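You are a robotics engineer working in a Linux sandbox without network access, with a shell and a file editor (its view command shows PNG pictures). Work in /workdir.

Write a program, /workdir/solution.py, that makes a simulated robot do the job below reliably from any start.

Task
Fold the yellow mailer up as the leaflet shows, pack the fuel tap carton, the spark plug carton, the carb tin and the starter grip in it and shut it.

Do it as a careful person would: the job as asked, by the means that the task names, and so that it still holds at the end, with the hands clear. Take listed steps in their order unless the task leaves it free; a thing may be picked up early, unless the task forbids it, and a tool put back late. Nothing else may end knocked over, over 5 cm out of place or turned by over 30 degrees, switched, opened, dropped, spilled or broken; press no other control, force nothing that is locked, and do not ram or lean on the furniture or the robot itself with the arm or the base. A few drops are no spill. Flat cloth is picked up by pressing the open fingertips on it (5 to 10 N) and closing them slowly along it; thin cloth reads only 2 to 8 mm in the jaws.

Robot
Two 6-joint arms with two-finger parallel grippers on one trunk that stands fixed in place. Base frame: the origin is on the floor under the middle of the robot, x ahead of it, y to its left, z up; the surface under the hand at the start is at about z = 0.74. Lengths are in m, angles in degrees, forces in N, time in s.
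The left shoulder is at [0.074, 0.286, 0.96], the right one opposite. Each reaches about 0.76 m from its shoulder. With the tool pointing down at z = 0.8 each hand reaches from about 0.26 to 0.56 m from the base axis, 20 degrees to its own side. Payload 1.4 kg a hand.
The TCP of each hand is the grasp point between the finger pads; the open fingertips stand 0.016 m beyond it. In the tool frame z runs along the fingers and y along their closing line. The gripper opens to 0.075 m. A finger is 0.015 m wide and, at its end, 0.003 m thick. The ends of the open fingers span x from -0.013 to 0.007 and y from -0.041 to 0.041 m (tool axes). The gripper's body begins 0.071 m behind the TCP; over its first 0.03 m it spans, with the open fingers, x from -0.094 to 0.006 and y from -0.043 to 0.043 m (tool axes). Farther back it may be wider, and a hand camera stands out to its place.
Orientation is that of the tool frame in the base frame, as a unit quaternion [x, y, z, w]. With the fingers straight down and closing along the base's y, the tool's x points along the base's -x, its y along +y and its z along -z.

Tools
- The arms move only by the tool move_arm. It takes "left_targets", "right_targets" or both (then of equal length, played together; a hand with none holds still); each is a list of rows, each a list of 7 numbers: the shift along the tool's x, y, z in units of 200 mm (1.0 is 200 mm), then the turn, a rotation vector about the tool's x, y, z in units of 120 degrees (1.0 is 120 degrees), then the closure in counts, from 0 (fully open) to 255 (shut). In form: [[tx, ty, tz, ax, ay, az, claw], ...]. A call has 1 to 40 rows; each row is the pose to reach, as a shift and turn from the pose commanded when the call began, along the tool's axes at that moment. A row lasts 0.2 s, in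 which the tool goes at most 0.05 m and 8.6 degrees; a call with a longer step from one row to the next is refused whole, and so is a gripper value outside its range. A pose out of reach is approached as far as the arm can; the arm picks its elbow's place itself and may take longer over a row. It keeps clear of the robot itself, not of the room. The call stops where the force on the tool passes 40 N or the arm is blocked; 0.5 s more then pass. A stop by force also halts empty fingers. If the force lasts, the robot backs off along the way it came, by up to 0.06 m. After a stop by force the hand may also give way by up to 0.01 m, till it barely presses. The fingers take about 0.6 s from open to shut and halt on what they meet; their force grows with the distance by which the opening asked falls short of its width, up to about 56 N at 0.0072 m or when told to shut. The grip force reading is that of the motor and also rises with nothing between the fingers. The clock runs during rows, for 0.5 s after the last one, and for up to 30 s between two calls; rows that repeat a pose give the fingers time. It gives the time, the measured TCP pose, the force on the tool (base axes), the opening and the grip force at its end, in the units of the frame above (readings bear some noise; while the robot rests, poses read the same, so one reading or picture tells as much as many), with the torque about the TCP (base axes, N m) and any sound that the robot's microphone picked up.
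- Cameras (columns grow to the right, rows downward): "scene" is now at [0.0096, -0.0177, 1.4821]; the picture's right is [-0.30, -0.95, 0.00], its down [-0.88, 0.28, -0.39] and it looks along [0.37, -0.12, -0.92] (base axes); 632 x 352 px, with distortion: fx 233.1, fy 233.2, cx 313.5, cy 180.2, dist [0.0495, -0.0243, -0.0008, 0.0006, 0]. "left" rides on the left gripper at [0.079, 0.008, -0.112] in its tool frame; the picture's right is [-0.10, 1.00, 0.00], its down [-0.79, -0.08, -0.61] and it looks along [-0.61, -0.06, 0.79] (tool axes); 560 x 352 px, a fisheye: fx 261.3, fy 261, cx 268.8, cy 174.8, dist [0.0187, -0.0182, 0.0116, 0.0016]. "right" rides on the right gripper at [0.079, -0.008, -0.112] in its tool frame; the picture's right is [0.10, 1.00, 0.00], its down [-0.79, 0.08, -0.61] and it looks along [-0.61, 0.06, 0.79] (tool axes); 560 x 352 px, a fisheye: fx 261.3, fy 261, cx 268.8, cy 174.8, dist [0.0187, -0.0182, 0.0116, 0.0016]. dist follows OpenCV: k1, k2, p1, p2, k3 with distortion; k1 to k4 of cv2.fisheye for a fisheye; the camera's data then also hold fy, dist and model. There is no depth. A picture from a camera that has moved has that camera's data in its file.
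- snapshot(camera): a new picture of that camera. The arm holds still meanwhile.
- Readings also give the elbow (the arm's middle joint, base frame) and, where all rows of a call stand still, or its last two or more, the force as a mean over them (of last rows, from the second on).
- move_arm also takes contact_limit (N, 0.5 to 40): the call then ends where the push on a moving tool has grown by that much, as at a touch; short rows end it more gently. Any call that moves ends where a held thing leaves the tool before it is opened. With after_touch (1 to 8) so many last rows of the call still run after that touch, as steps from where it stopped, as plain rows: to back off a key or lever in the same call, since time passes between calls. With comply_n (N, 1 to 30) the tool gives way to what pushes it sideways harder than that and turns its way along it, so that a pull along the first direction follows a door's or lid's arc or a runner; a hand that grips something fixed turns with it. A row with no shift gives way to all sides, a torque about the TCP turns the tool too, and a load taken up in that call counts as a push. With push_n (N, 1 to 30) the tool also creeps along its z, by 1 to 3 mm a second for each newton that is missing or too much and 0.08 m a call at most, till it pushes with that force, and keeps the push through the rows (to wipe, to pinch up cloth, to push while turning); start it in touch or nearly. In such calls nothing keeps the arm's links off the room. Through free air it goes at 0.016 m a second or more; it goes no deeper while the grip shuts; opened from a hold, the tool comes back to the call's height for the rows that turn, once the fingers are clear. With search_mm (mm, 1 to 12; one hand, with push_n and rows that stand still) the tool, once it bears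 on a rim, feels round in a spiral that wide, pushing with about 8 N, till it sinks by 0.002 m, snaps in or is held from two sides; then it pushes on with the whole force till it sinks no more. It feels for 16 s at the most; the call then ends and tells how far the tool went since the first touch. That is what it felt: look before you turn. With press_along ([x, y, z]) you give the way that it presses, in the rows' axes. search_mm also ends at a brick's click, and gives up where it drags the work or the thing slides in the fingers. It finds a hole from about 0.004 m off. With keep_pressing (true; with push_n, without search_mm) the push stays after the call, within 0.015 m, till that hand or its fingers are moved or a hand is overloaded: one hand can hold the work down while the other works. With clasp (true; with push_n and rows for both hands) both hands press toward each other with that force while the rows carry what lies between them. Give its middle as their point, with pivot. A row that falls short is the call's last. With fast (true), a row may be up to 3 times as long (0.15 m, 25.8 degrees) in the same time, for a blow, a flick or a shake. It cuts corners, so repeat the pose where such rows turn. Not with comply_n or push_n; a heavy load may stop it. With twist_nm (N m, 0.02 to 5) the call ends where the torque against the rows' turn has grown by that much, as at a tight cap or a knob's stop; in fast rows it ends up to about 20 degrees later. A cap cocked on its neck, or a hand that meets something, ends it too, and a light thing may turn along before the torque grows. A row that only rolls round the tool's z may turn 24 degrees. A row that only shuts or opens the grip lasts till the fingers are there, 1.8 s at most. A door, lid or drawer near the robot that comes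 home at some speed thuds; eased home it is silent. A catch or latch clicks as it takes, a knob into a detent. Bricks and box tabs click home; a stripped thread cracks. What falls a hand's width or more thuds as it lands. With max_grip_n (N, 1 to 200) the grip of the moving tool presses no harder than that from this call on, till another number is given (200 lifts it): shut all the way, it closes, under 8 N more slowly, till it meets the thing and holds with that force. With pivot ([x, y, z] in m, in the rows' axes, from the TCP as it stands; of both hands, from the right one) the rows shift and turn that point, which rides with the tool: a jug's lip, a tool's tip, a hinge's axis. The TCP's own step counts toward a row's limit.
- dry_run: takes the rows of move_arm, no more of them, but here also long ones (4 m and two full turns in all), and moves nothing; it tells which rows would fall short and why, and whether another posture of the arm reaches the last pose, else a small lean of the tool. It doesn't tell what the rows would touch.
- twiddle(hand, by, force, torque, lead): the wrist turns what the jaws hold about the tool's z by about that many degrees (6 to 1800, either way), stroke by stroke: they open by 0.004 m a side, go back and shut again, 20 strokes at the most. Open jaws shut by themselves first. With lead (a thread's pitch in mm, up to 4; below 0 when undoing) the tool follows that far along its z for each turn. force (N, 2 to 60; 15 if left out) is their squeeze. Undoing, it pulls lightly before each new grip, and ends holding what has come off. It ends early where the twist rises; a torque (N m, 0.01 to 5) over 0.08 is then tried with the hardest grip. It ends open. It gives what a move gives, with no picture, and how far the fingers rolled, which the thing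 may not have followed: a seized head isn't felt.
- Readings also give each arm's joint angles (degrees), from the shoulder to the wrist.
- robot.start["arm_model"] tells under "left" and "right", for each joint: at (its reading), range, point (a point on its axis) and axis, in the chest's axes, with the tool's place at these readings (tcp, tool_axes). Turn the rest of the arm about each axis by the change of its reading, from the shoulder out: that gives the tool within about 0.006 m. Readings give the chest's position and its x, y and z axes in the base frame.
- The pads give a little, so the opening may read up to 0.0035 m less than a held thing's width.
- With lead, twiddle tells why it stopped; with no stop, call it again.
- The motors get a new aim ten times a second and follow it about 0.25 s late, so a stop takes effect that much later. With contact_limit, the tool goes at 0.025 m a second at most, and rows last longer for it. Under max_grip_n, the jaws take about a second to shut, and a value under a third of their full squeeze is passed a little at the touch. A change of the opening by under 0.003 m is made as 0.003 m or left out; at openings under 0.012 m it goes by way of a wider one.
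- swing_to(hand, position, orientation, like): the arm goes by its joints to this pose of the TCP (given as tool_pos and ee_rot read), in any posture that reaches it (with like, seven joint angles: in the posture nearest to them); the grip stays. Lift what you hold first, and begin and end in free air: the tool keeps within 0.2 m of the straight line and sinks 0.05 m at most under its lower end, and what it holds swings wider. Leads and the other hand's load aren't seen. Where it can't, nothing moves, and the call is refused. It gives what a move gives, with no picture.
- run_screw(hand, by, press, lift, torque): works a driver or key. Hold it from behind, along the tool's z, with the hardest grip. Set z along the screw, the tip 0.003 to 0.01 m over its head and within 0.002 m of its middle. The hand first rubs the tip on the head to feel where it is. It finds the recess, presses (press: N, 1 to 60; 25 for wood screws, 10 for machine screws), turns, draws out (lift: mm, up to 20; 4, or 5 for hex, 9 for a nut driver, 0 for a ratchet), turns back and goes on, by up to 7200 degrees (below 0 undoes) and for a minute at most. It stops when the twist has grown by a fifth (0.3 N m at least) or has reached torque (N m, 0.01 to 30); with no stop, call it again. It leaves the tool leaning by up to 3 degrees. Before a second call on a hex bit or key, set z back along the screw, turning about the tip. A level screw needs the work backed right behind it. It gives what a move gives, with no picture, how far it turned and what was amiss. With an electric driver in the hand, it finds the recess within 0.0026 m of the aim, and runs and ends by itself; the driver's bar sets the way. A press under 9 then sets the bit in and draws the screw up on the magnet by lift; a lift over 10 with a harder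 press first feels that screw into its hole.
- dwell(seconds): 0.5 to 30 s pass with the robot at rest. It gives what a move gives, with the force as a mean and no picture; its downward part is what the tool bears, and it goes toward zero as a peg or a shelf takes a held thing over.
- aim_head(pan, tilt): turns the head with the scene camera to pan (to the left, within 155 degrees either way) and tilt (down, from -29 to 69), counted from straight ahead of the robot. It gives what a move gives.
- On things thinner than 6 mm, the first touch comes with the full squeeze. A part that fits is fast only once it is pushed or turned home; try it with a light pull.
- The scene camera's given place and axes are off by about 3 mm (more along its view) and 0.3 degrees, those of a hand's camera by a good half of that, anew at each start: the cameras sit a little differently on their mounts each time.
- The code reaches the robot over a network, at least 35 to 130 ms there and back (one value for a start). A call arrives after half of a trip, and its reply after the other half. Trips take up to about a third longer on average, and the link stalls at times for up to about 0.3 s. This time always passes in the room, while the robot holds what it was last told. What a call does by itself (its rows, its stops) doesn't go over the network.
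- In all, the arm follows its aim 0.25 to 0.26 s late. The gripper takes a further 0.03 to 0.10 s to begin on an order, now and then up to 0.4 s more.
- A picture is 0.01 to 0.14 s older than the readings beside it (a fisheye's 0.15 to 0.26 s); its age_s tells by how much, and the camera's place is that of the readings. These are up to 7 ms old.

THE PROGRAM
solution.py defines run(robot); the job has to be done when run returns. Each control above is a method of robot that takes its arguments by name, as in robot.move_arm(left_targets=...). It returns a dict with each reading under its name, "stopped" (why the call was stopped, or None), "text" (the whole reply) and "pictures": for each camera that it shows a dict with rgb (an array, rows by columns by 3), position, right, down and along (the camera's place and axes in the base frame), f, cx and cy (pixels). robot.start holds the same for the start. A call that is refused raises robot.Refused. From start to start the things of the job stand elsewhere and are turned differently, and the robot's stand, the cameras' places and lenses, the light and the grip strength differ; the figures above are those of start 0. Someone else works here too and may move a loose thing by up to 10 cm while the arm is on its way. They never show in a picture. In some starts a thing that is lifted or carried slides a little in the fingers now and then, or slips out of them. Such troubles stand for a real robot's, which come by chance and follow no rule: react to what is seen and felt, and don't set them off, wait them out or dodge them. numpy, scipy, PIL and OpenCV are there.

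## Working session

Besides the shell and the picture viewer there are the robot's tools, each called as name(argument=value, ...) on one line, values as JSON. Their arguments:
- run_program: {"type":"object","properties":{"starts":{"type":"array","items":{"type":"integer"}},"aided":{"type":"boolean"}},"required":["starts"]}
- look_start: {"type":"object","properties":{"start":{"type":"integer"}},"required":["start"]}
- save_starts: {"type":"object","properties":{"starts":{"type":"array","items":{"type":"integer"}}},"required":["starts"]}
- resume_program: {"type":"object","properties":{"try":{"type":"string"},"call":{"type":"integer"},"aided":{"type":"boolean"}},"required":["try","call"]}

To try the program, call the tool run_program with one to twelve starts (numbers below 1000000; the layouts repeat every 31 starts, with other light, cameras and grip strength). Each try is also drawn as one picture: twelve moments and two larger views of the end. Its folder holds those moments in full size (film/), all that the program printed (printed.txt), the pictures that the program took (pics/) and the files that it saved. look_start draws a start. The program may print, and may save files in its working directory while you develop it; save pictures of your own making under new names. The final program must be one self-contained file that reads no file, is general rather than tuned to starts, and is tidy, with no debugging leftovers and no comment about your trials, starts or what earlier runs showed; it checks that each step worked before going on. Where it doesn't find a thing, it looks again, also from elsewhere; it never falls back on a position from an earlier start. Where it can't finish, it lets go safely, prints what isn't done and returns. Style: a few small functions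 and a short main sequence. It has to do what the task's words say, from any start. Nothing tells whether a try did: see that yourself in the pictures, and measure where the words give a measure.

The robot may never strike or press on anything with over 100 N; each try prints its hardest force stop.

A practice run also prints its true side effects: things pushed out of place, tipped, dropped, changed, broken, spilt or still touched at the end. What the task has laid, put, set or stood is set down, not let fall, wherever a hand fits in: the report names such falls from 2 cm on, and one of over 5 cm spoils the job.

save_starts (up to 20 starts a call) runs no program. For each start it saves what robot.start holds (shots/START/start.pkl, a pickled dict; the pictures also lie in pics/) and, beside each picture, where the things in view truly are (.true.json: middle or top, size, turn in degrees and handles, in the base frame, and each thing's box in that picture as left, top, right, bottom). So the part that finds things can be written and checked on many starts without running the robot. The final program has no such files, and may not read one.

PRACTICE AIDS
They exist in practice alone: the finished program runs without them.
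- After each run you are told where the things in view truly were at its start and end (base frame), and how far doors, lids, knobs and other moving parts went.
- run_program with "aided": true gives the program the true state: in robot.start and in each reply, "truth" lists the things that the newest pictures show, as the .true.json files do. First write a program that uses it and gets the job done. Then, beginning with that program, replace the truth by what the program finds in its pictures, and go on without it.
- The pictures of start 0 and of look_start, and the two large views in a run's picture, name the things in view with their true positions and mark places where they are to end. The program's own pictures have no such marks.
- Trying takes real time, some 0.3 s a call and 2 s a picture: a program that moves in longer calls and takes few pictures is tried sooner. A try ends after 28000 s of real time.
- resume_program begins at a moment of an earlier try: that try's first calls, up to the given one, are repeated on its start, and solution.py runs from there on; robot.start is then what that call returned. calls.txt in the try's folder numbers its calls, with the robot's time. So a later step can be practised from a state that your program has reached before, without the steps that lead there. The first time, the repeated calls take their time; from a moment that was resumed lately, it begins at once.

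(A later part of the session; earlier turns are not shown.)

run_program(starts=[4036,4038,4042,4044,4047,4048,4050,51234,77777,123456,654321,900001])

```text
start 4036: the program ran to its end; ended at 1235 s after 566 calls; force stops 0; side effects: none; picture: runs/098_start4036/film.png
truly, at the start (base frame, m): yellow mailer middle [0.302, 0.088, 0.741], turned -102.0 degrees; fuel tap carton middle [0.401, -0.245, 0.751], turned 51.0 degrees; yellow mailer inside top [0.306, 0.087, 0.743], turned -102.0 degrees; spark plug carton middle [0.385, 0.414, 0.751], turned 101.0 degrees; carb tin middle [0.255, -0.327, 0.749], turned 27.0 degrees; starter grip middle [0.477, 0.292, 0.749], turned 156.0 degrees; yellow mailer left outer wall middle [0.333, 0.225, 0.741], turned to 0.0 degrees (shut 90.0, open 0.0); yellow mailer left wall top middle [0.34, 0.259, 0.741], turned to 0.0 degrees (shut 90.0, open 0.0); yellow mailer left back ear middle [0.426, 0.199, 0.741], turned to 0.0 degrees (shut 90.0, open 0.0); yellow mailer left inner wall middle [0.348, 0.292, 0.741], turned to 0.0 degrees (shut 90.0, open 0.0); yellow mailer left front ear middle [0.237, 0.241, 0.741], turned to -0.0 degrees (shut 90.0, open 0.0); yellow mailer right wall top middle [0.265, -0.083, 0.741], turned to 0.0 degrees (shut 90.0, open 0.0); yellow mailer right outer wall middle [0.272, -0.049, 0.741], turned to 0.0 degrees (shut 90.0, open 0.0); yellow mailer right inner wall middle [0.257, -0.116, 0.741], turned to 0.0 degrees (shut 90.0, open 0.0); yellow mailer back wall middle [0.398, 0.067, 0.741], turned to -0.0 degrees (shut 90.0, open 0.0); yellow mailer front wall middle [0.207, 0.109, 0.741], turned to 0.0 degrees (shut 90.0, open 0.0)
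truly, at the end (base frame, m): yellow mailer right wall top middle [0.412, -0.106, 0.805], turned to 84.0 degrees (shut 90.0, open 0.0); yellow mailer left wall top middle [0.409, 0.104, 0.805], turned to 82.9 degrees (shut 90.0, open 0.0); yellow mailer right lid wing middle [0.412, -0.096, 0.779], turned to 95.3 degrees (shut 90.0, open 0.0); yellow mailer right outer wall middle [0.412, -0.11, 0.773], turned to 89.6 degrees (shut 90.0, open 0.0); yellow mailer left outer wall middle [0.409, 0.107, 0.773], turned to 89.6 degrees (shut 90.0, open 0.0); yellow mailer left lid wing middle [0.408, 0.094, 0.779], turned to 94.7 degrees (shut 90.0, open 0.0); yellow mailer right inner wall middle [0.412, -0.103, 0.774], turned to 95.3 degrees (shut 90.0, open 0.0); yellow mailer left inner wall middle [0.409, 0.1, 0.774], turned to 96.4 degrees (shut 90.0, open 0.0); yellow mailer lid middle [0.411, -0.001, 0.802], turned to 90.9 degrees (shut 90.0, open 0.0); yellow mailer back wall middle [0.476, 0.0, 0.773], turned to 91.2 degrees (shut 90.0, open 0.0); yellow mailer front wall middle [0.343, -0.002, 0.773], turned to 89.2 degrees (shut 90.0, open 0.0); mailer leaflet middle [0.704, -0.315, 0.873], turned -97.0 degrees
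truly, parts that move: yellow mailer left outer wall turns from 90 (shut) to 0 (open) degrees: 0 at the start, -5.6 to 90.5 on the way, 89.6 at the end; yellow mailer left wall top turns from 90 (shut) to 0 (open) degrees: 0 at the start, -0.2 to 99.3 on the way, 82.9 at the end; yellow mailer left back ear turns from 90 (shut) to 0 (open) degrees: 0 at the start, -25.6 to 155.9 on the way, 89.6 at the end; yellow mailer left inner wall turns from 90 (shut) to 0 (open) degrees: 0 at the start, 0 to 104 on the way, 96.4 at the end; yellow mailer left front ear turns from 90 (shut) to 0 (open) degrees: -0 at the start, -0 to 169.5 on the way, 89.6 at the end; yellow mailer right wall top turns from 90 (shut) to 0 (open) degrees: 0 at the start, -0.8 to 99 on the way, 84 at the end; yellow mailer right outer wall turns from 90 (shut) to 0 (open) degrees: 0 at the start, 0 to 90.8 on the way, 89.6 at the end; yellow mailer right inner wall turns from 90 (shut) to 0 (open) degrees: 0 at the start, 0 to 111.4 on the way, 95.3 at the end
The mailer is folded, packed and shut.

start 4038: the program ran to its end; ended at 1292 s after 607 calls; force stops 0; side effects: none; picture: runs/098_start4038/film.png
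truly, at the start (base frame, m): yellow mailer middle [0.305, -0.052, 0.741], turned -54.0 degrees; fuel tap carton middle [0.263, -0.38, 0.751], turned 35.0 degrees; yellow mailer inside top [0.308, -0.049, 0.743], turned -54.0 degrees; spark plug carton middle [0.424, 0.267, 0.751], turned -131.0 degrees; carb tin middle [0.464, -0.353, 0.749], turned -40.0 degrees; starter grip middle [0.234, 0.219, 0.749], turned 151.0 degrees; yellow mailer left back ear middle [0.304, 0.114, 0.741], turned to 0.0 degrees (shut 90.0, open 0.0); yellow mailer left lid wing middle [0.393, 0.161, 0.741], turned to 0.0 degrees (shut 90.0, open 0.0); yellow mailer left outer wall middle [0.223, 0.062, 0.741], turned to 0.0 degrees (shut 90.0, open 0.0); yellow mailer back wall middle [0.385, 0.006, 0.741], turned to -0.0 degrees (shut 90.0, open 0.0); yellow mailer left wall top middle [0.202, 0.09, 0.741], turned to 0.0 degrees (shut 90.0, open 0.0); yellow mailer left inner wall middle [0.182, 0.118, 0.741], turned to 0.0 degrees (shut 90.0, open 0.0); yellow mailer lid middle [0.462, 0.063, 0.741], turned to -0.0 degrees (shut 90.0, open 0.0); yellow mailer left front ear middle [0.148, 0.001, 0.741], turned to -0.0 degrees (shut 90.0, open 0.0); yellow mailer right front ear middle [0.306, -0.218, 0.741], turned to -0.0 degrees (shut 90.0, open 0.0); yellow mailer front wall middle [0.226, -0.109, 0.741], turned to 0.0 degrees (shut 90.0, open 0.0)
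truly, at the end (base frame, m): yellow mailer right wall top middle [0.41, -0.048, 0.805], turned to 84.3 degrees (shut 90.0, open 0.0); yellow mailer left wall top middle [0.417, 0.162, 0.805], turned to 82.3 degrees (shut 90.0, open 0.0); yellow mailer right outer wall middle [0.41, -0.051, 0.773], turned to 89.6 degrees (shut 90.0, open 0.0); yellow mailer right lid wing middle [0.41, -0.036, 0.779], turned to 99.2 degrees (shut 90.0, open 0.0); yellow mailer right inner wall middle [0.411, -0.044, 0.774], turned to 95.0 degrees (shut 90.0, open 0.0); yellow mailer left outer wall middle [0.417, 0.166, 0.773], turned to 89.6 degrees (shut 90.0, open 0.0); yellow mailer left lid wing middle [0.416, 0.152, 0.779], turned to 96.0 degrees (shut 90.0, open 0.0); yellow mailer left inner wall middle [0.417, 0.159, 0.774], turned to 97.0 degrees (shut 90.0, open 0.0); yellow mailer lid middle [0.414, 0.057, 0.802], turned to 91.0 degrees (shut 90.0, open 0.0); yellow mailer back wall middle [0.48, 0.055, 0.773], turned to 91.1 degrees (shut 90.0, open 0.0); yellow mailer front wall middle [0.347, 0.059, 0.773], turned to 89.3 degrees (shut 90.0, open 0.0); mailer leaflet middle [0.672, -0.392, 0.873], turned -90.0 degrees
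truly, parts that move: yellow mailer left back ear turns from 90 (shut) to 0 (open) degrees: 0 at the start, -27.8 to 157.8 on the way, 89.6 at the end; yellow mailer left lid wing turns from 90 (shut) to 0 (open) degrees: 0 at the start, -15.4 to 166.5 on the way, 96 at the end; yellow mailer left outer wall turns from 90 (shut) to 0 (open) degrees: 0 at the start, -5.5 to 90.5 on the way, 89.6 at the end; yellow mailer back wall turns from 90 (shut) to 0 (open) degrees: -0 at the start, -5.6 to 147.7 on the way, 91.1 at the end; yellow mailer left wall top turns from 90 (shut) to 0 (open) degrees: 0 at the start, -0.2 to 99.3 on the way, 82.3 at the end; yellow mailer left inner wall turns from 90 (shut) to 0 (open) degrees: 0 at the start, 0 to 103.9 on the way, 97 at the end; yellow mailer lid turns from 90 (shut) to 0 (open) degrees: -0 at the start, -23.5 to 91 on the way, 91 at the end; yellow mailer left front ear turns from 90 (shut) to 0 (open) degrees: -0 at the start, -0 to 170 on the way, 89.6 at the end
The mailer is folded, packed and shut.

start 4042: the program ran to its end; ended at 1283 s after 607 calls; force stops 0; side effects: none; picture: runs/098_start4042/film.png
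truly, at the start (base frame, m): yellow mailer middle [0.368, -0.016, 0.741], turned -101.0 degrees; fuel tap carton middle [0.549, -0.293, 0.751], turned -96.0 degrees; yellow mailer inside top [0.372, -0.017, 0.743], turned -101.0 degrees; spark plug carton middle [0.325, 0.311, 0.751], turned -103.0 degrees; carb tin middle [0.489, -0.415, 0.749], turned -90.0 degrees; starter grip middle [0.643, 0.193, 0.749], turned -117.0 degrees; yellow mailer right front ear middle [0.248, -0.131, 0.741], turned to -0.0 degrees (shut 90.0, open 0.0); yellow mailer right wall top middle [0.335, -0.188, 0.741], turned to 0.0 degrees (shut 90.0, open 0.0); yellow mailer right outer wall middle [0.342, -0.154, 0.741], turned to 0.0 degrees (shut 90.0, open 0.0); yellow mailer right inner wall middle [0.328, -0.222, 0.741], turned to 0.0 degrees (shut 90.0, open 0.0); yellow mailer left front ear middle [0.298, 0.134, 0.741], turned to -0.0 degrees (shut 90.0, open 0.0); yellow mailer front wall middle [0.272, 0.002, 0.741], turned to 0.0 degrees (shut 90.0, open 0.0); yellow mailer right back ear middle [0.438, -0.167, 0.741], turned to 0.0 degrees (shut 90.0, open 0.0); yellow mailer left outer wall middle [0.394, 0.121, 0.741], turned to 0.0 degrees (shut 90.0, open 0.0); yellow mailer left wall top middle [0.401, 0.155, 0.741], turned to 0.0 degrees (shut 90.0, open 0.0); yellow mailer left inner wall middle [0.408, 0.189, 0.741], turned to 0.0 degrees (shut 90.0, open 0.0)
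truly, at the end (base frame, m): yellow mailer right wall top middle [0.404, -0.108, 0.805], turned to 83.7 degrees (shut 90.0, open 0.0); yellow mailer left wall top middle [0.383, 0.101, 0.805], turned to 82.7 degrees (shut 90.0, open 0.0); yellow mailer right outer wall middle [0.404, -0.112, 0.773], turned to 89.6 degrees (shut 90.0, open 0.0); yellow mailer right lid wing middle [0.403, -0.097, 0.779], turned to 97.2 degrees (shut 90.0, open 0.0); yellow mailer left outer wall middle [0.383, 0.104, 0.773], turned to 89.6 degrees (shut 90.0, open 0.0); yellow mailer left lid wing middle [0.384, 0.089, 0.779], turned to 99.5 degrees (shut 90.0, open 0.0); yellow mailer right inner wall middle [0.404, -0.105, 0.774], turned to 95.6 degrees (shut 90.0, open 0.0); yellow mailer left inner wall middle [0.383, 0.097, 0.774], turned to 96.6 degrees (shut 90.0, open 0.0); yellow mailer lid middle [0.394, -0.004, 0.802], turned to 91.1 degrees (shut 90.0, open 0.0); yellow mailer back wall middle [0.459, 0.003, 0.773], turned to 90.9 degrees (shut 90.0, open 0.0); yellow mailer front wall middle [0.327, -0.01, 0.773], turned to 89.4 degrees (shut 90.0, open 0.0); mailer leaflet middle [0.776, -0.404, 0.873], turned -92.0 degrees
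truly, parts that move: yellow mailer right front ear turns from 90 (shut) to 0 (open) degrees: -0 at the start, -0 to 171.5 on the way, 89.6 at the end; yellow mailer right wall top turns from 90 (shut) to 0 (open) degrees: 0 at the start, -0.8 to 99 on the way, 83.7 at the end; yellow mailer right outer wall turns from 90 (shut) to 0 (open) degrees: 0 at the start, -0.1 to 90.8 on the way, 89.6 at the end; yellow mailer right inner wall turns from 90 (shut) to 0 (open) degrees: 0 at the start, 0 to 110.7 on the way, 95.6 at the end; yellow mailer left front ear turns from 90 (shut) to 0 (open) degrees: -0 at the start, -0 to 170.1 on the way, 89.6 at the end; yellow mailer front wall turns from 90 (shut) to 0 (open) degrees: 0 at the start, 0 to 92.1 on the way, 89.4 at the end; yellow mailer right back ear turns from 90 (shut) to 0 (open) degrees: 0 at the start, -25.8 to 154.6 on the way, 89.6 at the end; yellow mailer left outer wall turns from 90 (shut) to 0 (open) degrees: 0 at the start, -5.6 to 90.5 on the way, 89.6 at the end
the spark plug carton slipped out of the fingers
the left hand cannot reach [656. 206. 791.]
The mailer is folded, packed and shut.

start 4044: the program ran to its end; ended at 1270 s after 605 calls; force stops 0; side effects: none; picture: runs/098_start4044/film.png
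truly, at the start (base frame, m): yellow mailer middle [0.463, -0.017, 0.741], turned -2.0 degrees; fuel tap carton middle [0.383, -0.251, 0.751], turned -1.0 degrees; yellow mailer inside top [0.463, -0.013, 0.743], turned -2.0 degrees; spark plug carton middle [0.207, 0.263, 0.751], turned 37.0 degrees; carb tin middle [0.475, -0.262, 0.749], turned 67.0 degrees; starter grip middle [0.427, 0.416, 0.749], turned 110.0 degrees; yellow mailer left front ear middle [0.325, -0.109, 0.741], turned to -0.0 degrees (shut 90.0, open 0.0); yellow mailer left lid wing middle [0.349, 0.183, 0.741], turned to 0.0 degrees (shut 90.0, open 0.0); yellow mailer left outer wall middle [0.323, -0.012, 0.741], turned to 0.0 degrees (shut 90.0, open 0.0); yellow mailer left wall top middle [0.288, -0.011, 0.741], turned to 0.0 degrees (shut 90.0, open 0.0); yellow mailer left inner wall middle [0.254, -0.01, 0.741], turned to 0.0 degrees (shut 90.0, open 0.0); yellow mailer lid middle [0.469, 0.178, 0.741], turned to 0.0 degrees (shut 90.0, open 0.0); yellow mailer tuck flap middle [0.472, 0.27, 0.741], turned to -0.0 degrees (shut 90.0, open 0.0); yellow mailer left back ear middle [0.332, 0.084, 0.741], turned to 0.0 degrees (shut 90.0, open 0.0); yellow mailer front wall middle [0.46, -0.114, 0.741], turned to 0.0 degrees (shut 90.0, open 0.0); yellow mailer back wall middle [0.466, 0.081, 0.741], turned to -0.0 degrees (shut 90.0, open 0.0)
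truly, at the end (base frame, m): yellow mailer right wall top middle [0.425, -0.114, 0.805], turned to 83.8 degrees (shut 90.0, open 0.0); yellow mailer left wall top middle [0.424, 0.097, 0.805], turned to 81.3 degrees (shut 90.0, open 0.0); yellow mailer right outer wall middle [0.425, -0.117, 0.773], turned to 89.6 degrees (shut 90.0, open 0.0); yellow mailer right lid wing middle [0.424, -0.103, 0.779], turned to 96.4 degrees (shut 90.0, open 0.0); yellow mailer left outer wall middle [0.424, 0.1, 0.773], turned to 89.6 degrees (shut 90.0, open 0.0); yellow mailer left lid wing middle [0.423, 0.085, 0.779], turned to 97.3 degrees (shut 90.0, open 0.0); yellow mailer left inner wall middle [0.424, 0.093, 0.774], turned to 98.0 degrees (shut 90.0, open 0.0); yellow mailer right inner wall middle [0.425, -0.11, 0.774], turned to 95.5 degrees (shut 90.0, open 0.0); yellow mailer lid middle [0.425, -0.009, 0.802], turned to 91.0 degrees (shut 90.0, open 0.0); yellow mailer back wall middle [0.49, -0.008, 0.773], turned to 91.0 degrees (shut 90.0, open 0.0); yellow mailer front wall middle [0.357, -0.009, 0.773], turned to 89.3 degrees (shut 90.0, open 0.0); mailer leaflet middle [0.716, -0.354, 0.873], turned -89.0 degrees
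truly, parts that move: yellow mailer left front ear turns from 90 (shut) to 0 (open) degrees: -0 at the start, -0 to 171.1 on the way, 89.6 at the end; yellow mailer left lid wing turns from 90 (shut) to 0 (open) degrees: 0 at the start, -14.1 to 168.5 on the way, 97.3 at the end; yellow mailer left outer wall turns from 90 (shut) to 0 (open) degrees: 0 at the start, -5.2 to 90.5 on the way, 89.6 at the end; yellow mailer left wall top turns from 90 (shut) to 0 (open) degrees: 0 at the start, -0.2 to 99.1 on the way, 81.3 at the end; yellow mailer left inner wall turns from 90 (shut) to 0 (open) degrees: 0 at the start, 0 to 112.2 on the way, 98 at the end; yellow mailer lid turns from 90 (shut) to 0 (open) degrees: 0 at the start, -21.3 to 91 on the way, 91 at the end; yellow mailer tuck flap turns from 90 (shut) to 0 (open) degrees: -0 at the start, -0.6 to 115.7 on the way, 88.6 at the end; yellow mailer left back ear turns from 90 (shut) to 0 (open) degrees: 0 at the start, -27.8 to 157.7 on the way, 89.6 at the end
the spark plug carton slipped out of the fingers
The mailer is folded, packed and shut.

start 4047: the program ran to its end; ended at 1261 s after 582 calls; force stops 0; side effects: none; picture: runs/098_start4047/film.png
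truly, at the start (base frame, m): yellow mailer middle [0.398, -0.045, 0.741], turned -33.0 degrees; fuel tap carton middle [0.285, -0.479, 0.751], turned 13.0 degrees; yellow mailer inside top [0.4, -0.042, 0.743], turned -33.0 degrees; spark plug carton middle [0.24, 0.227, 0.751], turned -35.0 degrees; carb tin middle [0.336, -0.315, 0.749], turned 36.0 degrees; starter grip middle [0.243, 0.322, 0.749], turned 179.0 degrees; yellow mailer left back ear middle [0.337, 0.109, 0.741], turned to 0.0 degrees (shut 90.0, open 0.0); yellow mailer left outer wall middle [0.281, 0.031, 0.741], turned to 0.0 degrees (shut 90.0, open 0.0); yellow mailer left wall top middle [0.251, 0.049, 0.741], turned to 0.0 degrees (shut 90.0, open 0.0); yellow mailer front wall middle [0.345, -0.128, 0.741], turned to 0.0 degrees (shut 90.0, open 0.0); yellow mailer left inner wall middle [0.223, 0.068, 0.741], turned to 0.0 degrees (shut 90.0, open 0.0); yellow mailer left lid wing middle [0.403, 0.185, 0.741], turned to 0.0 degrees (shut 90.0, open 0.0); yellow mailer right front ear middle [0.459, -0.2, 0.741], turned to -0.0 degrees (shut 90.0, open 0.0); yellow mailer back wall middle [0.452, 0.037, 0.741], turned to -0.0 degrees (shut 90.0, open 0.0); yellow mailer left front ear middle [0.233, -0.054, 0.741], turned to -0.0 degrees (shut 90.0, open 0.0); yellow mailer lid middle [0.504, 0.118, 0.741], turned to 0.0 degrees (shut 90.0, open 0.0)
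truly, at the end (base frame, m): yellow mailer left wall top middle [0.407, 0.168, 0.805], turned to 83.2 degrees (shut 90.0, open 0.0); yellow mailer right wall top middle [0.405, -0.043, 0.805], turned to 82.2 degrees (shut 90.0, open 0.0); yellow mailer left outer wall middle [0.407, 0.171, 0.773], turned to 89.6 degrees (shut 90.0, open 0.0); yellow mailer left lid wing middle [0.406, 0.157, 0.779], turned to 97.3 degrees (shut 90.0, open 0.0); yellow mailer left inner wall middle [0.407, 0.164, 0.774], turned to 96.1 degrees (shut 90.0, open 0.0); yellow mailer right outer wall middle [0.405, -0.046, 0.773], turned to 89.6 degrees (shut 90.0, open 0.0); yellow mailer right lid wing middle [0.405, -0.032, 0.779], turned to 95.7 degrees (shut 90.0, open 0.0); yellow mailer right inner wall middle [0.405, -0.039, 0.774], turned to 97.1 degrees (shut 90.0, open 0.0); yellow mailer lid middle [0.407, 0.063, 0.802], turned to 91.1 degrees (shut 90.0, open 0.0); yellow mailer back wall middle [0.472, 0.062, 0.773], turned to 90.9 degrees (shut 90.0, open 0.0); yellow mailer front wall middle [0.339, 0.063, 0.773], turned to 89.4 degrees (shut 90.0, open 0.0); mailer leaflet middle [0.638, -0.44, 0.873], turned -80.0 degrees
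truly, parts that move: yellow mailer left back ear turns from 90 (shut) to 0 (open) degrees: 0 at the start, -25.3 to 155.7 on the way, 89.6 at the end; yellow mailer left outer wall turns from 90 (shut) to 0 (open) degrees: 0 at the start, -4.9 to 90.5 on the way, 89.6 at the end; yellow mailer left wall top turns from 90 (shut) to 0 (open) degrees: 0 at the start, -0.2 to 99.1 on the way, 83.2 at the end; yellow mailer front wall turns from 90 (shut) to 0 (open) degrees: 0 at the start, 0 to 92.1 on the way, 89.4 at the end; yellow mailer left inner wall turns from 90 (shut) to 0 (open) degrees: 0 at the start, 0 to 109.6 on the way, 96.1 at the end; yellow mailer left lid wing turns from 90 (shut) to 0 (open) degrees: 0 at the start, -14.1 to 168.3 on the way, 97.3 at the end; yellow mailer right front ear turns from 90 (shut) to 0 (open) degrees: -0 at the start, -0 to 169 on the way, 89.6 at the end; yellow mailer back wall turns from 90 (shut) to 0 (open) degrees: -0 at the start, -5.9 to 146.5 on the way, 90.9 at the end
The mailer is folded, packed and shut.

start 4048: the program ran to its end; ended at 1295 s after 622 calls; force stops 0; side effects: none; picture: runs/098_start4048/film.png
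truly, at the start (base frame, m): yellow mailer middle [0.379, 0.102, 0.741], turned -97.0 degrees; fuel tap carton middle [0.335, -0.251, 0.751], turned 32.0 degrees; yellow mailer inside top [0.383, 0.101, 0.743], turned -97.0 degrees; spark plug carton middle [0.579, 0.363, 0.751], turned -179.0 degrees; carb tin middle [0.546, -0.262, 0.749], turned -97.0 degrees; starter grip middle [0.655, 0.29, 0.749], turned 64.0 degrees; yellow mailer right inner wall middle [0.354, -0.106, 0.741], turned to 0.0 degrees (shut 90.0, open 0.0); yellow mailer right wall top middle [0.359, -0.072, 0.741], turned to 0.0 degrees (shut 90.0, open 0.0); yellow mailer right outer wall middle [0.363, -0.037, 0.741], turned to 0.0 degrees (shut 90.0, open 0.0); yellow mailer right front ear middle [0.267, -0.02, 0.741], turned to -0.0 degrees (shut 90.0, open 0.0); yellow mailer right back ear middle [0.459, -0.043, 0.741], turned to 0.0 degrees (shut 90.0, open 0.0); yellow mailer front wall middle [0.282, 0.114, 0.741], turned to 0.0 degrees (shut 90.0, open 0.0); yellow mailer right lid wing middle [0.56, -0.041, 0.741], turned to 0.0 degrees (shut 90.0, open 0.0); yellow mailer back wall middle [0.477, 0.09, 0.741], turned to -0.0 degrees (shut 90.0, open 0.0); yellow mailer left inner wall middle [0.404, 0.31, 0.741], turned to 0.0 degrees (shut 90.0, open 0.0); yellow mailer left front ear middle [0.299, 0.247, 0.741], turned to -0.0 degrees (shut 90.0, open 0.0)
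truly, at the end (base frame, m): yellow mailer right wall top middle [0.41, -0.11, 0.805], turned to 84.3 degrees (shut 90.0, open 0.0); yellow mailer left wall top middle [0.406, 0.1, 0.805], turned to 81.7 degrees (shut 90.0, open 0.0); yellow mailer right outer wall middle [0.41, -0.113, 0.773], turned to 89.6 degrees (shut 90.0, open 0.0); yellow mailer right lid wing middle [0.409, -0.099, 0.779], turned to 96.5 degrees (shut 90.0, open 0.0); yellow mailer left outer wall middle [0.406, 0.104, 0.773], turned to 89.6 degrees (shut 90.0, open 0.0); yellow mailer left lid wing middle [0.406, 0.089, 0.779], turned to 97.4 degrees (shut 90.0, open 0.0); yellow mailer right inner wall middle [0.41, -0.106, 0.774], turned to 95.0 degrees (shut 90.0, open 0.0); yellow mailer left inner wall middle [0.406, 0.097, 0.774], turned to 97.6 degrees (shut 90.0, open 0.0); yellow mailer lid middle [0.408, -0.005, 0.802], turned to 91.0 degrees (shut 90.0, open 0.0); yellow mailer back wall middle [0.474, -0.004, 0.773], turned to 91.1 degrees (shut 90.0, open 0.0); yellow mailer front wall middle [0.341, -0.006, 0.773], turned to 89.3 degrees (shut 90.0, open 0.0); mailer leaflet middle [0.754, -0.343, 0.873], turned -101.0 degrees
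truly, parts that move: yellow mailer right inner wall turns from 90 (shut) to 0 (open) degrees: 0 at the start, 0 to 111 on the way, 95 at the end; yellow mailer right wall top turns from 90 (shut) to 0 (open) degrees: 0 at the start, -0.8 to 99.1 on the way, 84.3 at the end; yellow mailer right outer wall turns from 90 (shut) to 0 (open) degrees: 0 at the start, 0 to 90.7 on the way, 89.6 at the end; yellow mailer right front ear turns from 90 (shut) to 0 (open) degrees: -0 at the start, -0 to 171.5 on the way, 89.6 at the end; yellow mailer right back ear turns from 90 (shut) to 0 (open) degrees: 0 at the start, -28.7 to 153.5 on the way, 89.6 at the end; yellow mailer front wall turns from 90 (shut) to 0 (open) degrees: 0 at the start, 0 to 92.1 on the way, 89.3 at the end; yellow mailer right lid wing turns from 90 (shut) to 0 (open) degrees: 0 at the start, 0 to 168.6 on the way, 96.5 at the end; yellow mailer back wall turns from 90 (shut) to 0 (open) degrees: -0 at the start, -5.7 to 148.2 on the way, 91.1 at the end
the spark plug carton slipped out of the fingers
The mailer is folded, packed and shut.

start 4050: the program ran to its end; ended at 1217 s after 564 calls; force stops 0; side effects: none; picture: runs/098_start4050/film.png
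truly, at the start (base frame, m): yellow mailer middle [0.411, -0.061, 0.741], turned -89.0 degrees; fuel tap carton middle [0.423, -0.415, 0.751], turned -45.0 degrees; yellow mailer inside top [0.415, -0.061, 0.743], turned -89.0 degrees; spark plug carton middle [0.306, 0.288, 0.751], turned 96.0 degrees; carb tin middle [0.548, -0.286, 0.749], turned -132.0 degrees; starter grip middle [0.581, 0.198, 0.749], turned 118.0 degrees; yellow mailer left front ear middle [0.312, 0.072, 0.741], turned to -0.0 degrees (shut 90.0, open 0.0); yellow mailer left wall top middle [0.408, 0.113, 0.741], turned to 0.0 degrees (shut 90.0, open 0.0); yellow mailer left inner wall middle [0.408, 0.148, 0.741], turned to 0.0 degrees (shut 90.0, open 0.0); yellow mailer left outer wall middle [0.409, 0.079, 0.741], turned to 0.0 degrees (shut 90.0, open 0.0); yellow mailer front wall middle [0.313, -0.063, 0.741], turned to 0.0 degrees (shut 90.0, open 0.0); yellow mailer left back ear middle [0.506, 0.075, 0.741], turned to 0.0 degrees (shut 90.0, open 0.0); yellow mailer back wall middle [0.509, -0.06, 0.741], turned to -0.0 degrees (shut 90.0, open 0.0); yellow mailer left lid wing middle [0.605, 0.062, 0.741], turned to 0.0 degrees (shut 90.0, open 0.0); yellow mailer right front ear middle [0.316, -0.198, 0.741], turned to -0.0 degrees (shut 90.0, open 0.0); yellow mailer right outer wall middle [0.413, -0.201, 0.741], turned to 0.0 degrees (shut 90.0, open 0.0)
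truly, at the end (base frame, m): yellow mailer left wall top middle [0.416, 0.101, 0.805], turned to 82.0 degrees (shut 90.0, open 0.0); yellow mailer right wall top middle [0.42, -0.11, 0.805], turned to 83.1 degrees (shut 90.0, open 0.0); yellow mailer right outer wall middle [0.42, -0.113, 0.773], turned to 89.6 degrees (shut 90.0, open 0.0); yellow mailer left outer wall middle [0.416, 0.104, 0.773], turned to 89.6 degrees (shut 90.0, open 0.0); yellow mailer left lid wing middle [0.416, 0.089, 0.779], turned to 97.9 degrees (shut 90.0, open 0.0); yellow mailer right lid wing middle [0.42, -0.099, 0.779], turned to 96.7 degrees (shut 90.0, open 0.0); yellow mailer left inner wall middle [0.416, 0.097, 0.774], turned to 97.3 degrees (shut 90.0, open 0.0); yellow mailer right inner wall middle [0.42, -0.106, 0.774], turned to 96.2 degrees (shut 90.0, open 0.0); yellow mailer lid middle [0.419, -0.004, 0.802], turned to 91.0 degrees (shut 90.0, open 0.0); yellow mailer back wall middle [0.484, -0.003, 0.773], turned to 91.0 degrees (shut 90.0, open 0.0); yellow mailer front wall middle [0.351, -0.006, 0.773], turned to 89.3 degrees (shut 90.0, open 0.0)
truly, parts that move: yellow mailer left front ear turns from 90 (shut) to 0 (open) degrees: -0 at the start, -0 to 168 on the way, 89.6 at the end; yellow mailer left wall top turns from 90 (shut) to 0 (open) degrees: 0 at the start, -0.2 to 99.2 on the way, 82 at the end; yellow mailer left inner wall turns from 90 (shut) to 0 (open) degrees: 0 at the start, 0 to 108.4 on the way, 97.3 at the end; yellow mailer left outer wall turns from 90 (shut) to 0 (open) degrees: 0 at the start, -4.9 to 90.4 on the way, 89.6 at the end; yellow mailer front wall turns from 90 (shut) to 0 (open) degrees: 0 at the start, 0 to 92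 on the way, 89.3 at the end; yellow mailer left back ear turns from 90 (shut) to 0 (open) degrees: 0 at the start, -20.1 to 153.3 on the way, 89.6 at the end; yellow mailer back wall turns from 90 (shut) to 0 (open) degrees: -0 at the start, -5.3 to 144.5 on the way, 91 at the end; yellow mailer left lid wing turns from 90 (shut) to 0 (open) degrees: 0 at the start, -15.1 to 169.5 on the way, 97.9 at the end
The mailer is folded, packed and shut.

start 51234: the program ran to its end; ended at 1268 s after 594 calls; force stops 0; side effects: none; picture: runs/098_start51234/film.png
truly, at the start (base frame, m): yellow mailer middle [0.32, -0.084, 0.741], turned -96.0 degrees; fuel tap carton middle [0.437, -0.338, 0.751], turned -12.0 degrees; yellow mailer inside top [0.324, -0.085, 0.743], turned -96.0 degrees; spark plug carton middle [0.326, 0.247, 0.751], turned -114.0 degrees; carb tin middle [0.548, -0.358, 0.749], turned 140.0 degrees; starter grip middle [0.58, 0.151, 0.749], turned -123.0 degrees; yellow mailer left front ear middle [0.239, 0.061, 0.741], turned to -0.0 degrees (shut 90.0, open 0.0); yellow mailer left outer wall middle [0.336, 0.055, 0.741], turned to 0.0 degrees (shut 90.0, open 0.0); yellow mailer left wall top middle [0.34, 0.09, 0.741], turned to 0.0 degrees (shut 90.0, open 0.0); yellow mailer left inner wall middle [0.344, 0.124, 0.741], turned to 0.0 degrees (shut 90.0, open 0.0); yellow mailer front wall middle [0.223, -0.073, 0.741], turned to 0.0 degrees (shut 90.0, open 0.0); yellow mailer left back ear middle [0.431, 0.039, 0.741], turned to 0.0 degrees (shut 90.0, open 0.0); yellow mailer right wall top middle [0.301, -0.258, 0.741], turned to 0.0 degrees (shut 90.0, open 0.0); yellow mailer right inner wall middle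 [0.297, -0.292, 0.741], turned to 0.0 degrees (shut 90.0, open 0.0); yellow mailer right outer wall middle [0.304, -0.223, 0.741], turned to 0.0 degrees (shut 90.0, open 0.0); yellow mailer right back ear middle [0.401, -0.229, 0.741], turned to 0.0 degrees (shut 90.0, open 0.0)
truly, at the end (base frame, m): yellow mailer left wall top middle [0.418, 0.105, 0.805], turned to 81.9 degrees (shut 90.0, open 0.0); yellow mailer right wall top middle [0.423, -0.105, 0.805], turned to 82.7 degrees (shut 90.0, open 0.0); yellow mailer left lid wing middle [0.418, 0.097, 0.779], turned to 89.1 degrees (shut 90.0, open 0.0); yellow mailer left outer wall middle [0.418, 0.108, 0.773], turned to 89.6 degrees (shut 90.0, open 0.0); yellow mailer right lid wing middle [0.422, -0.097, 0.779], turned to 90.8 degrees (shut 90.0, open 0.0); yellow mailer right outer wall middle [0.423, -0.108, 0.773], turned to 89.6 degrees (shut 90.0, open 0.0); yellow mailer left inner wall middle [0.418, 0.101, 0.774], turned to 97.4 degrees (shut 90.0, open 0.0); yellow mailer right inner wall middle [0.423, -0.101, 0.774], turned to 96.6 degrees (shut 90.0, open 0.0); yellow mailer lid middle [0.421, 0.0, 0.802], turned to 91.0 degrees (shut 90.0, open 0.0); yellow mailer back wall middle [0.486, 0.002, 0.773], turned to 91.1 degrees (shut 90.0, open 0.0); yellow mailer front wall middle [0.353, -0.002, 0.773], turned to 89.3 degrees (shut 90.0, open 0.0); mailer leaflet middle [0.745, -0.42, 0.873], turned -81.0 degrees
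truly, parts that move: yellow mailer left front ear turns from 90 (shut) to 0 (open) degrees: -0 at the start, -0 to 170.8 on the way, 89.6 at the end; yellow mailer left outer wall turns from 90 (shut) to 0 (open) degrees: 0 at the start, -5.1 to 90.4 on the way, 89.6 at the end; yellow mailer left wall top turns from 90 (shut) to 0 (open) degrees: 0 at the start, -0.2 to 99.7 on the way, 81.9 at the end; yellow mailer left inner wall turns from 90 (shut) to 0 (open) degrees: 0 at the start, 0 to 112 on the way, 97.4 at the end; yellow mailer front wall turns from 90 (shut) to 0 (open) degrees: 0 at the start, 0 to 92 on the way, 89.3 at the end; yellow mailer left back ear turns from 90 (shut) to 0 (open) degrees: 0 at the start, -22.8 to 151.4 on the way, 89.6 at the end; yellow mailer right wall top turns from 90 (shut) to 0 (open) degrees: 0 at the start, -0.7 to 98.9 on the way, 82.7 at the end; yellow mailer right inner wall turns from 90 (shut) to 0 (open) degrees: 0 at the start, 0 to 111.3 on the way, 96.6 at the end
The mailer is folded, packed and shut.

start 77777: the program ran to its end; ended at 1234 s after 563 calls; force stops 0; side effects: none; picture: runs/098_start77777/film.png
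truly, at the start (base frame, m): yellow mailer middle [0.351, -0.126, 0.741], turned -68.0 degrees; fuel tap carton middle [0.493, -0.44, 0.751], turned -98.0 degrees; yellow mailer inside top [0.354, -0.124, 0.743], turned -68.0 degrees; spark plug carton middle [0.627, 0.141, 0.751], turned -74.0 degrees; carb tin middle [0.381, -0.433, 0.749], turned -147.0 degrees; starter grip middle [0.443, 0.277, 0.749], turned 32.0 degrees; yellow mailer right inner wall middle [0.43, -0.319, 0.741], turned to 0.0 degrees (shut 90.0, open 0.0); yellow mailer right wall top middle [0.417, -0.288, 0.741], turned to 0.0 degrees (shut 90.0, open 0.0); yellow mailer right front ear middle [0.312, -0.287, 0.741], turned to -0.0 degrees (shut 90.0, open 0.0); yellow mailer right outer wall middle [0.404, -0.256, 0.741], turned to 0.0 degrees (shut 90.0, open 0.0); yellow mailer right back ear middle [0.491, -0.214, 0.741], turned to 0.0 degrees (shut 90.0, open 0.0); yellow mailer front wall middle [0.26, -0.163, 0.741], turned to 0.0 degrees (shut 90.0, open 0.0); yellow mailer back wall middle [0.441, -0.089, 0.741], turned to -0.0 degrees (shut 90.0, open 0.0); yellow mailer right lid wing middle [0.578, -0.163, 0.741], turned to 0.0 degrees (shut 90.0, open 0.0); yellow mailer lid middle [0.53, -0.052, 0.741], turned to -0.0 degrees (shut 90.0, open 0.0); yellow mailer left inner wall middle [0.271, 0.067, 0.741], turned to 0.0 degrees (shut 90.0, open 0.0)
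truly, at the end (base frame, m): yellow mailer left wall top middle [0.421, 0.096, 0.805], turned to 80.3 degrees (shut 90.0, open 0.0); yellow mailer right wall top middle [0.422, -0.115, 0.805], turned to 82.7 degrees (shut 90.0, open 0.0); yellow mailer left outer wall middle [0.421, 0.099, 0.773], turned to 89.6 degrees (shut 90.0, open 0.0); yellow mailer right outer wall middle [0.422, -0.118, 0.773], turned to 89.6 degrees (shut 90.0, open 0.0); yellow mailer right lid wing middle [0.421, -0.104, 0.779], turned to 96.0 degrees (shut 90.0, open 0.0); yellow mailer left lid wing middle [0.421, 0.084, 0.779], turned to 99.0 degrees (shut 90.0, open 0.0); yellow mailer left inner wall middle [0.421, 0.092, 0.775], turned to 98.9 degrees (shut 90.0, open 0.0); yellow mailer right inner wall middle [0.422, -0.111, 0.774], turned to 96.6 degrees (shut 90.0, open 0.0); yellow mailer lid middle [0.422, -0.01, 0.802], turned to 91.0 degrees (shut 90.0, open 0.0); yellow mailer back wall middle [0.487, -0.009, 0.773], turned to 91.1 degrees (shut 90.0, open 0.0); yellow mailer front wall middle [0.354, -0.01, 0.773], turned to 89.3 degrees (shut 90.0, open 0.0); mailer leaflet middle [0.749, -0.444, 0.873], turned -92.0 degrees
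truly, parts that move: yellow mailer right inner wall turns from 90 (shut) to 0 (open) degrees: 0 at the start, 0 to 114.5 on the way, 96.6 at the end; yellow mailer right wall top turns from 90 (shut) to 0 (open) degrees: 0 at the start, -0.7 to 98.9 on the way, 82.7 at the end; yellow mailer right front ear turns from 90 (shut) to 0 (open) degrees: -0 at the start, -0 to 170.3 on the way, 89.6 at the end; yellow mailer right outer wall turns from 90 (shut) to 0 (open) degrees: 0 at the start, -0.1 to 90.7 on the way, 89.6 at the end; yellow mailer right back ear turns from 90 (shut) to 0 (open) degrees: 0 at the start, -24.4 to 155.1 on the way, 89.6 at the end; yellow mailer front wall turns from 90 (shut) to 0 (open) degrees: 0 at the start, 0 to 92 on the way, 89.3 at the end; yellow mailer back wall turns from 90 (shut) to 0 (open) degrees: -0 at the start, -6.1 to 146.3 on the way, 91.1 at the end; yellow mailer right lid wing turns from 90 (shut) to 0 (open) degrees: 0 at the start, 0 to 167.5 on the way, 96 at the end
The mailer is folded, packed and shut.

start 123456: the program ran to its end; ended at 1304 s after 584 calls; force stops 0; side effects: none; picture: runs/098_start123456/film.png
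truly, at the start (base frame, m): yellow mailer middle [0.463, -0.017, 0.741], turned -2.0 degrees; fuel tap carton middle [0.383, -0.252, 0.751], turned -1.0 degrees; yellow mailer inside top [0.463, -0.013, 0.743], turned -2.0 degrees; spark plug carton middle [0.207, 0.263, 0.751], turned 37.0 degrees; carb tin middle [0.475, -0.263, 0.749], turned 67.0 degrees; starter grip middle [0.427, 0.416, 0.749], turned 110.0 degrees; yellow mailer left front ear middle [0.325, -0.109, 0.741], turned to -0.0 degrees (shut 90.0, open 0.0); yellow mailer left outer wall middle [0.323, -0.012, 0.741], turned to 0.0 degrees (shut 90.0, open 0.0); yellow mailer left wall top middle [0.288, -0.011, 0.741], turned to 0.0 degrees (shut 90.0, open 0.0); yellow mailer left inner wall middle [0.254, -0.01, 0.741], turned to 0.0 degrees (shut 90.0, open 0.0); yellow mailer front wall middle [0.46, -0.115, 0.741], turned to 0.0 degrees (shut 90.0, open 0.0); yellow mailer left lid wing middle [0.349, 0.183, 0.741], turned to 0.0 degrees (shut 90.0, open 0.0); yellow mailer left back ear middle [0.332, 0.084, 0.741], turned to 0.0 degrees (shut 90.0, open 0.0); yellow mailer lid middle [0.469, 0.177, 0.741], turned to 0.0 degrees (shut 90.0, open 0.0); yellow mailer back wall middle [0.466, 0.081, 0.741], turned to -0.0 degrees (shut 90.0, open 0.0); yellow mailer tuck flap middle [0.472, 0.27, 0.741], turned to -0.0 degrees (shut 90.0, open 0.0)
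truly, at the end (base frame, m): yellow mailer left wall top middle [0.417, 0.099, 0.805], turned to 81.9 degrees (shut 90.0, open 0.0); yellow mailer right wall top middle [0.422, -0.111, 0.805], turned to 84.0 degrees (shut 90.0, open 0.0); yellow mailer left outer wall middle [0.417, 0.102, 0.773], turned to 89.6 degrees (shut 90.0, open 0.0); yellow mailer left lid wing middle [0.417, 0.088, 0.779], turned to 98.1 degrees (shut 90.0, open 0.0); yellow mailer left inner wall middle [0.417, 0.095, 0.774], turned to 97.4 degrees (shut 90.0, open 0.0); yellow mailer right outer wall middle [0.422, -0.115, 0.773], turned to 89.6 degrees (shut 90.0, open 0.0); yellow mailer right lid wing middle [0.421, -0.099, 0.779], turned to 99.1 degrees (shut 90.0, open 0.0); yellow mailer right inner wall middle [0.422, -0.107, 0.774], turned to 95.3 degrees (shut 90.0, open 0.0); yellow mailer lid middle [0.42, -0.006, 0.802], turned to 90.9 degrees (shut 90.0, open 0.0); yellow mailer back wall middle [0.485, -0.005, 0.773], turned to 91.2 degrees (shut 90.0, open 0.0); yellow mailer front wall middle [0.352, -0.008, 0.773], turned to 89.2 degrees (shut 90.0, open 0.0); mailer leaflet middle [0.716, -0.354, 0.873], turned -89.0 degrees
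truly, parts that move: yellow mailer left front ear turns from 90 (shut) to 0 (open) degrees: -0 at the start, -0 to 170.5 on the way, 89.6 at the end; yellow mailer left outer wall turns from 90 (shut) to 0 (open) degrees: 0 at the start, -5.3 to 90.5 on the way, 89.6 at the end; yellow mailer left wall top turns from 90 (shut) to 0 (open) degrees: 0 at the start, -0.2 to 99.2 on the way, 81.9 at the end; yellow mailer left inner wall turns from 90 (shut) to 0 (open) degrees: 0 at the start, 0 to 109.1 on the way, 97.4 at the end; yellow mailer front wall turns from 90 (shut) to 0 (open) degrees: 0 at the start, 0 to 92.1 on the way, 89.2 at the end; yellow mailer left lid wing turns from 90 (shut) to 0 (open) degrees: 0 at the start, -14.7 to 171.1 on the way, 98.1 at the end; yellow mailer left back ear turns from 90 (shut) to 0 (open) degrees: 0 at the start, -29.7 to 155.8 on the way, 89.6 at the end; yellow mailer lid turns from 90 (shut) to 0 (open) degrees: 0 at the start, -21.4 to 90.9 on the way, 90.9 at the end
The mailer is folded, packed and shut.

start 654321: the program ran to its end; ended at 1240 s after 584 calls; force stops 0; side effects: none; picture: runs/098_start654321/film.png
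truly, at the start (base frame, m): yellow mailer middle [0.318, -0.091, 0.741], turned -76.0 degrees; fuel tap carton middle [0.435, -0.378, 0.751], turned 57.0 degrees; yellow mailer inside top [0.321, -0.09, 0.743], turned -76.0 degrees; spark plug carton middle [0.305, 0.307, 0.751], turned 161.0 degrees; carb tin middle [0.197, -0.365, 0.749], turned 14.0 degrees; starter grip middle [0.457, 0.168, 0.749], turned 105.0 degrees; yellow mailer left outer wall middle [0.285, 0.045, 0.741], turned to 0.0 degrees (shut 90.0, open 0.0); yellow mailer right inner wall middle [0.367, -0.294, 0.741], turned to 0.0 degrees (shut 90.0, open 0.0); yellow mailer right wall top middle [0.359, -0.261, 0.741], turned to 0.0 degrees (shut 90.0, open 0.0); yellow mailer left wall top middle [0.276, 0.079, 0.741], turned to 0.0 degrees (shut 90.0, open 0.0); yellow mailer right outer wall middle [0.351, -0.227, 0.741], turned to 0.0 degrees (shut 90.0, open 0.0); yellow mailer left inner wall middle [0.268, 0.113, 0.741], turned to 0.0 degrees (shut 90.0, open 0.0); yellow mailer left front ear middle [0.192, 0.018, 0.741], turned to -0.0 degrees (shut 90.0, open 0.0); yellow mailer left back ear middle [0.38, 0.063, 0.741], turned to 0.0 degrees (shut 90.0, open 0.0); yellow mailer right back ear middle [0.443, -0.199, 0.741], turned to 0.0 degrees (shut 90.0, open 0.0); yellow mailer right front ear middle [0.255, -0.245, 0.741], turned to -0.0 degrees (shut 90.0, open 0.0)
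truly, at the end (base frame, m): yellow mailer right wall top middle [0.418, -0.06, 0.805], turned to 83.5 degrees (shut 90.0, open 0.0); yellow mailer left wall top middle [0.392, 0.148, 0.805], turned to 82.6 degrees (shut 90.0, open 0.0); yellow mailer right outer wall middle [0.418, -0.064, 0.773], turned to 89.6 degrees (shut 90.0, open 0.0); yellow mailer right lid wing middle [0.416, -0.05, 0.779], turned to 96.3 degrees (shut 90.0, open 0.0); yellow mailer right inner wall middle [0.417, -0.057, 0.774], turned to 95.8 degrees (shut 90.0, open 0.0); yellow mailer left lid wing middle [0.393, 0.137, 0.779], turned to 97.6 degrees (shut 90.0, open 0.0); yellow mailer left outer wall middle [0.391, 0.152, 0.773], turned to 89.6 degrees (shut 90.0, open 0.0); yellow mailer left inner wall middle [0.392, 0.145, 0.774], turned to 96.7 degrees (shut 90.0, open 0.0); yellow mailer lid middle [0.405, 0.044, 0.802], turned to 91.0 degrees (shut 90.0, open 0.0); yellow mailer back wall middle [0.47, 0.052, 0.773], turned to 91.0 degrees (shut 90.0, open 0.0); yellow mailer front wall middle [0.338, 0.036, 0.773], turned to 89.3 degrees (shut 90.0, open 0.0); mailer leaflet middle [0.641, -0.417, 0.873], turned -93.0 degrees
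truly, parts that move: yellow mailer left outer wall turns from 90 (shut) to 0 (open) degrees: 0 at the start, -5 to 90.5 on the way, 89.6 at the end; yellow mailer right inner wall turns from 90 (shut) to 0 (open) degrees: 0 at the start, 0 to 111.5 on the way, 95.8 at the end; yellow mailer right wall top turns from 90 (shut) to 0 (open) degrees: 0 at the start, -0.7 to 98.9 on the way, 83.5 at the end; yellow mailer left wall top turns from 90 (shut) to 0 (open) degrees: 0 at the start, -0.2 to 99.3 on the way, 82.6 at the end; yellow mailer right outer wall turns from 90 (shut) to 0 (open) degrees: 0 at the start, 0 to 90.7 on the way, 89.6 at the end; yellow mailer left inner wall turns from 90 (shut) to 0 (open) degrees: 0 at the start, 0 to 110 on the way, 96.7 at the end; yellow mailer left front ear turns from 90 (shut) to 0 (open) degrees: -0 at the start, -0 to 171.9 on the way, 89.6 at the end; yellow mailer left back ear turns from 90 (shut) to 0 (open) degrees: 0 at the start, -23.4 to 152.2 on the way, 89.6 at the end
The mailer is folded, packed and shut.

start 900001: the program ran to its end; ended at 1242 s after 579 calls; force stops 0; side effects: none; picture: runs/098_start900001/film.png
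truly, at the start (base frame, m): yellow mailer middle [0.309, 0.054, 0.741], turned -111.0 degrees; fuel tap carton middle [0.511, -0.297, 0.751], turned 41.0 degrees; yellow mailer inside top [0.312, 0.053, 0.743], turned -111.0 degrees; spark plug carton middle [0.562, 0.196, 0.751], turned 87.0 degrees; carb tin middle [0.298, -0.351, 0.749], turned -40.0 degrees; starter grip middle [0.421, 0.362, 0.749], turned -117.0 degrees; yellow mailer right back ear middle [0.352, -0.106, 0.741], turned to 0.0 degrees (shut 90.0, open 0.0); yellow mailer right outer wall middle [0.259, -0.077, 0.741], turned to 0.0 degrees (shut 90.0, open 0.0); yellow mailer right wall top middle [0.247, -0.11, 0.741], turned to 0.0 degrees (shut 90.0, open 0.0); yellow mailer right inner wall middle [0.235, -0.142, 0.741], turned to 0.0 degrees (shut 90.0, open 0.0); yellow mailer right lid wing middle [0.45, -0.128, 0.741], turned to 0.0 degrees (shut 90.0, open 0.0); yellow mailer back wall middle [0.4, 0.019, 0.741], turned to -0.0 degrees (shut 90.0, open 0.0); yellow mailer right front ear middle [0.17, -0.038, 0.741], turned to -0.0 degrees (shut 90.0, open 0.0); yellow mailer front wall middle [0.217, 0.088, 0.741], turned to 0.0 degrees (shut 90.0, open 0.0); yellow mailer lid middle [0.491, -0.014, 0.741], turned to -0.0 degrees (shut 90.0, open 0.0); yellow mailer left front ear middle [0.265, 0.214, 0.741], turned to -0.0 degrees (shut 90.0, open 0.0)
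truly, at the end (base frame, m): yellow mailer left wall top middle [0.411, 0.095, 0.805], turned to 82.0 degrees (shut 90.0, open 0.0); yellow mailer right wall top middle [0.42, -0.115, 0.805], turned to 83.8 degrees (shut 90.0, open 0.0); yellow mailer left outer wall middle [0.411, 0.098, 0.773], turned to 89.6 degrees (shut 90.0, open 0.0); yellow mailer left lid wing middle [0.411, 0.084, 0.779], turned to 97.6 degrees (shut 90.0, open 0.0); yellow mailer left inner wall middle [0.411, 0.091, 0.774], turned to 97.3 degrees (shut 90.0, open 0.0); yellow mailer right outer wall middle [0.421, -0.118, 0.773], turned to 89.6 degrees (shut 90.0, open 0.0); yellow mailer right lid wing middle [0.42, -0.105, 0.779], turned to 95.5 degrees (shut 90.0, open 0.0); yellow mailer right inner wall middle [0.42, -0.111, 0.774], turned to 95.5 degrees (shut 90.0, open 0.0); yellow mailer lid middle [0.416, -0.01, 0.802], turned to 91.0 degrees (shut 90.0, open 0.0); yellow mailer back wall middle [0.482, -0.007, 0.773], turned to 91.1 degrees (shut 90.0, open 0.0); yellow mailer front wall middle [0.349, -0.013, 0.773], turned to 89.3 degrees (shut 90.0, open 0.0); mailer leaflet middle [0.691, -0.403, 0.873], turned -98.0 degrees
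truly, parts that move: yellow mailer right back ear turns from 90 (shut) to 0 (open) degrees: 0 at the start, -27.8 to 152.9 on the way, 89.6 at the end; yellow mailer right outer wall turns from 90 (shut) to 0 (open) degrees: 0 at the start, -0.1 to 90.7 on the way, 89.6 at the end; yellow mailer right wall top turns from 90 (shut) to 0 (open) degrees: 0 at the start, -0.7 to 98.9 on the way, 83.8 at the end; yellow mailer right inner wall turns from 90 (shut) to 0 (open) degrees: 0 at the start, 0 to 109.6 on the way, 95.5 at the end; yellow mailer right lid wing turns from 90 (shut) to 0 (open) degrees: 0 at the start, 0 to 165.7 on the way, 95.5 at the end; yellow mailer back wall turns from 90 (shut) to 0 (open) degrees: -0 at the start, -6.1 to 147.4 on the way, 91.1 at the end; yellow mailer right front ear turns from 90 (shut) to 0 (open) degrees: -0 at the start, -0 to 170.3 on the way, 89.6 at the end; yellow mailer front wall turns from 90 (shut) to 0 (open) degrees: 0 at the start, 0 to 92.1 on the way, 89.3 at the end
The mailer is folded, packed and shut.
```

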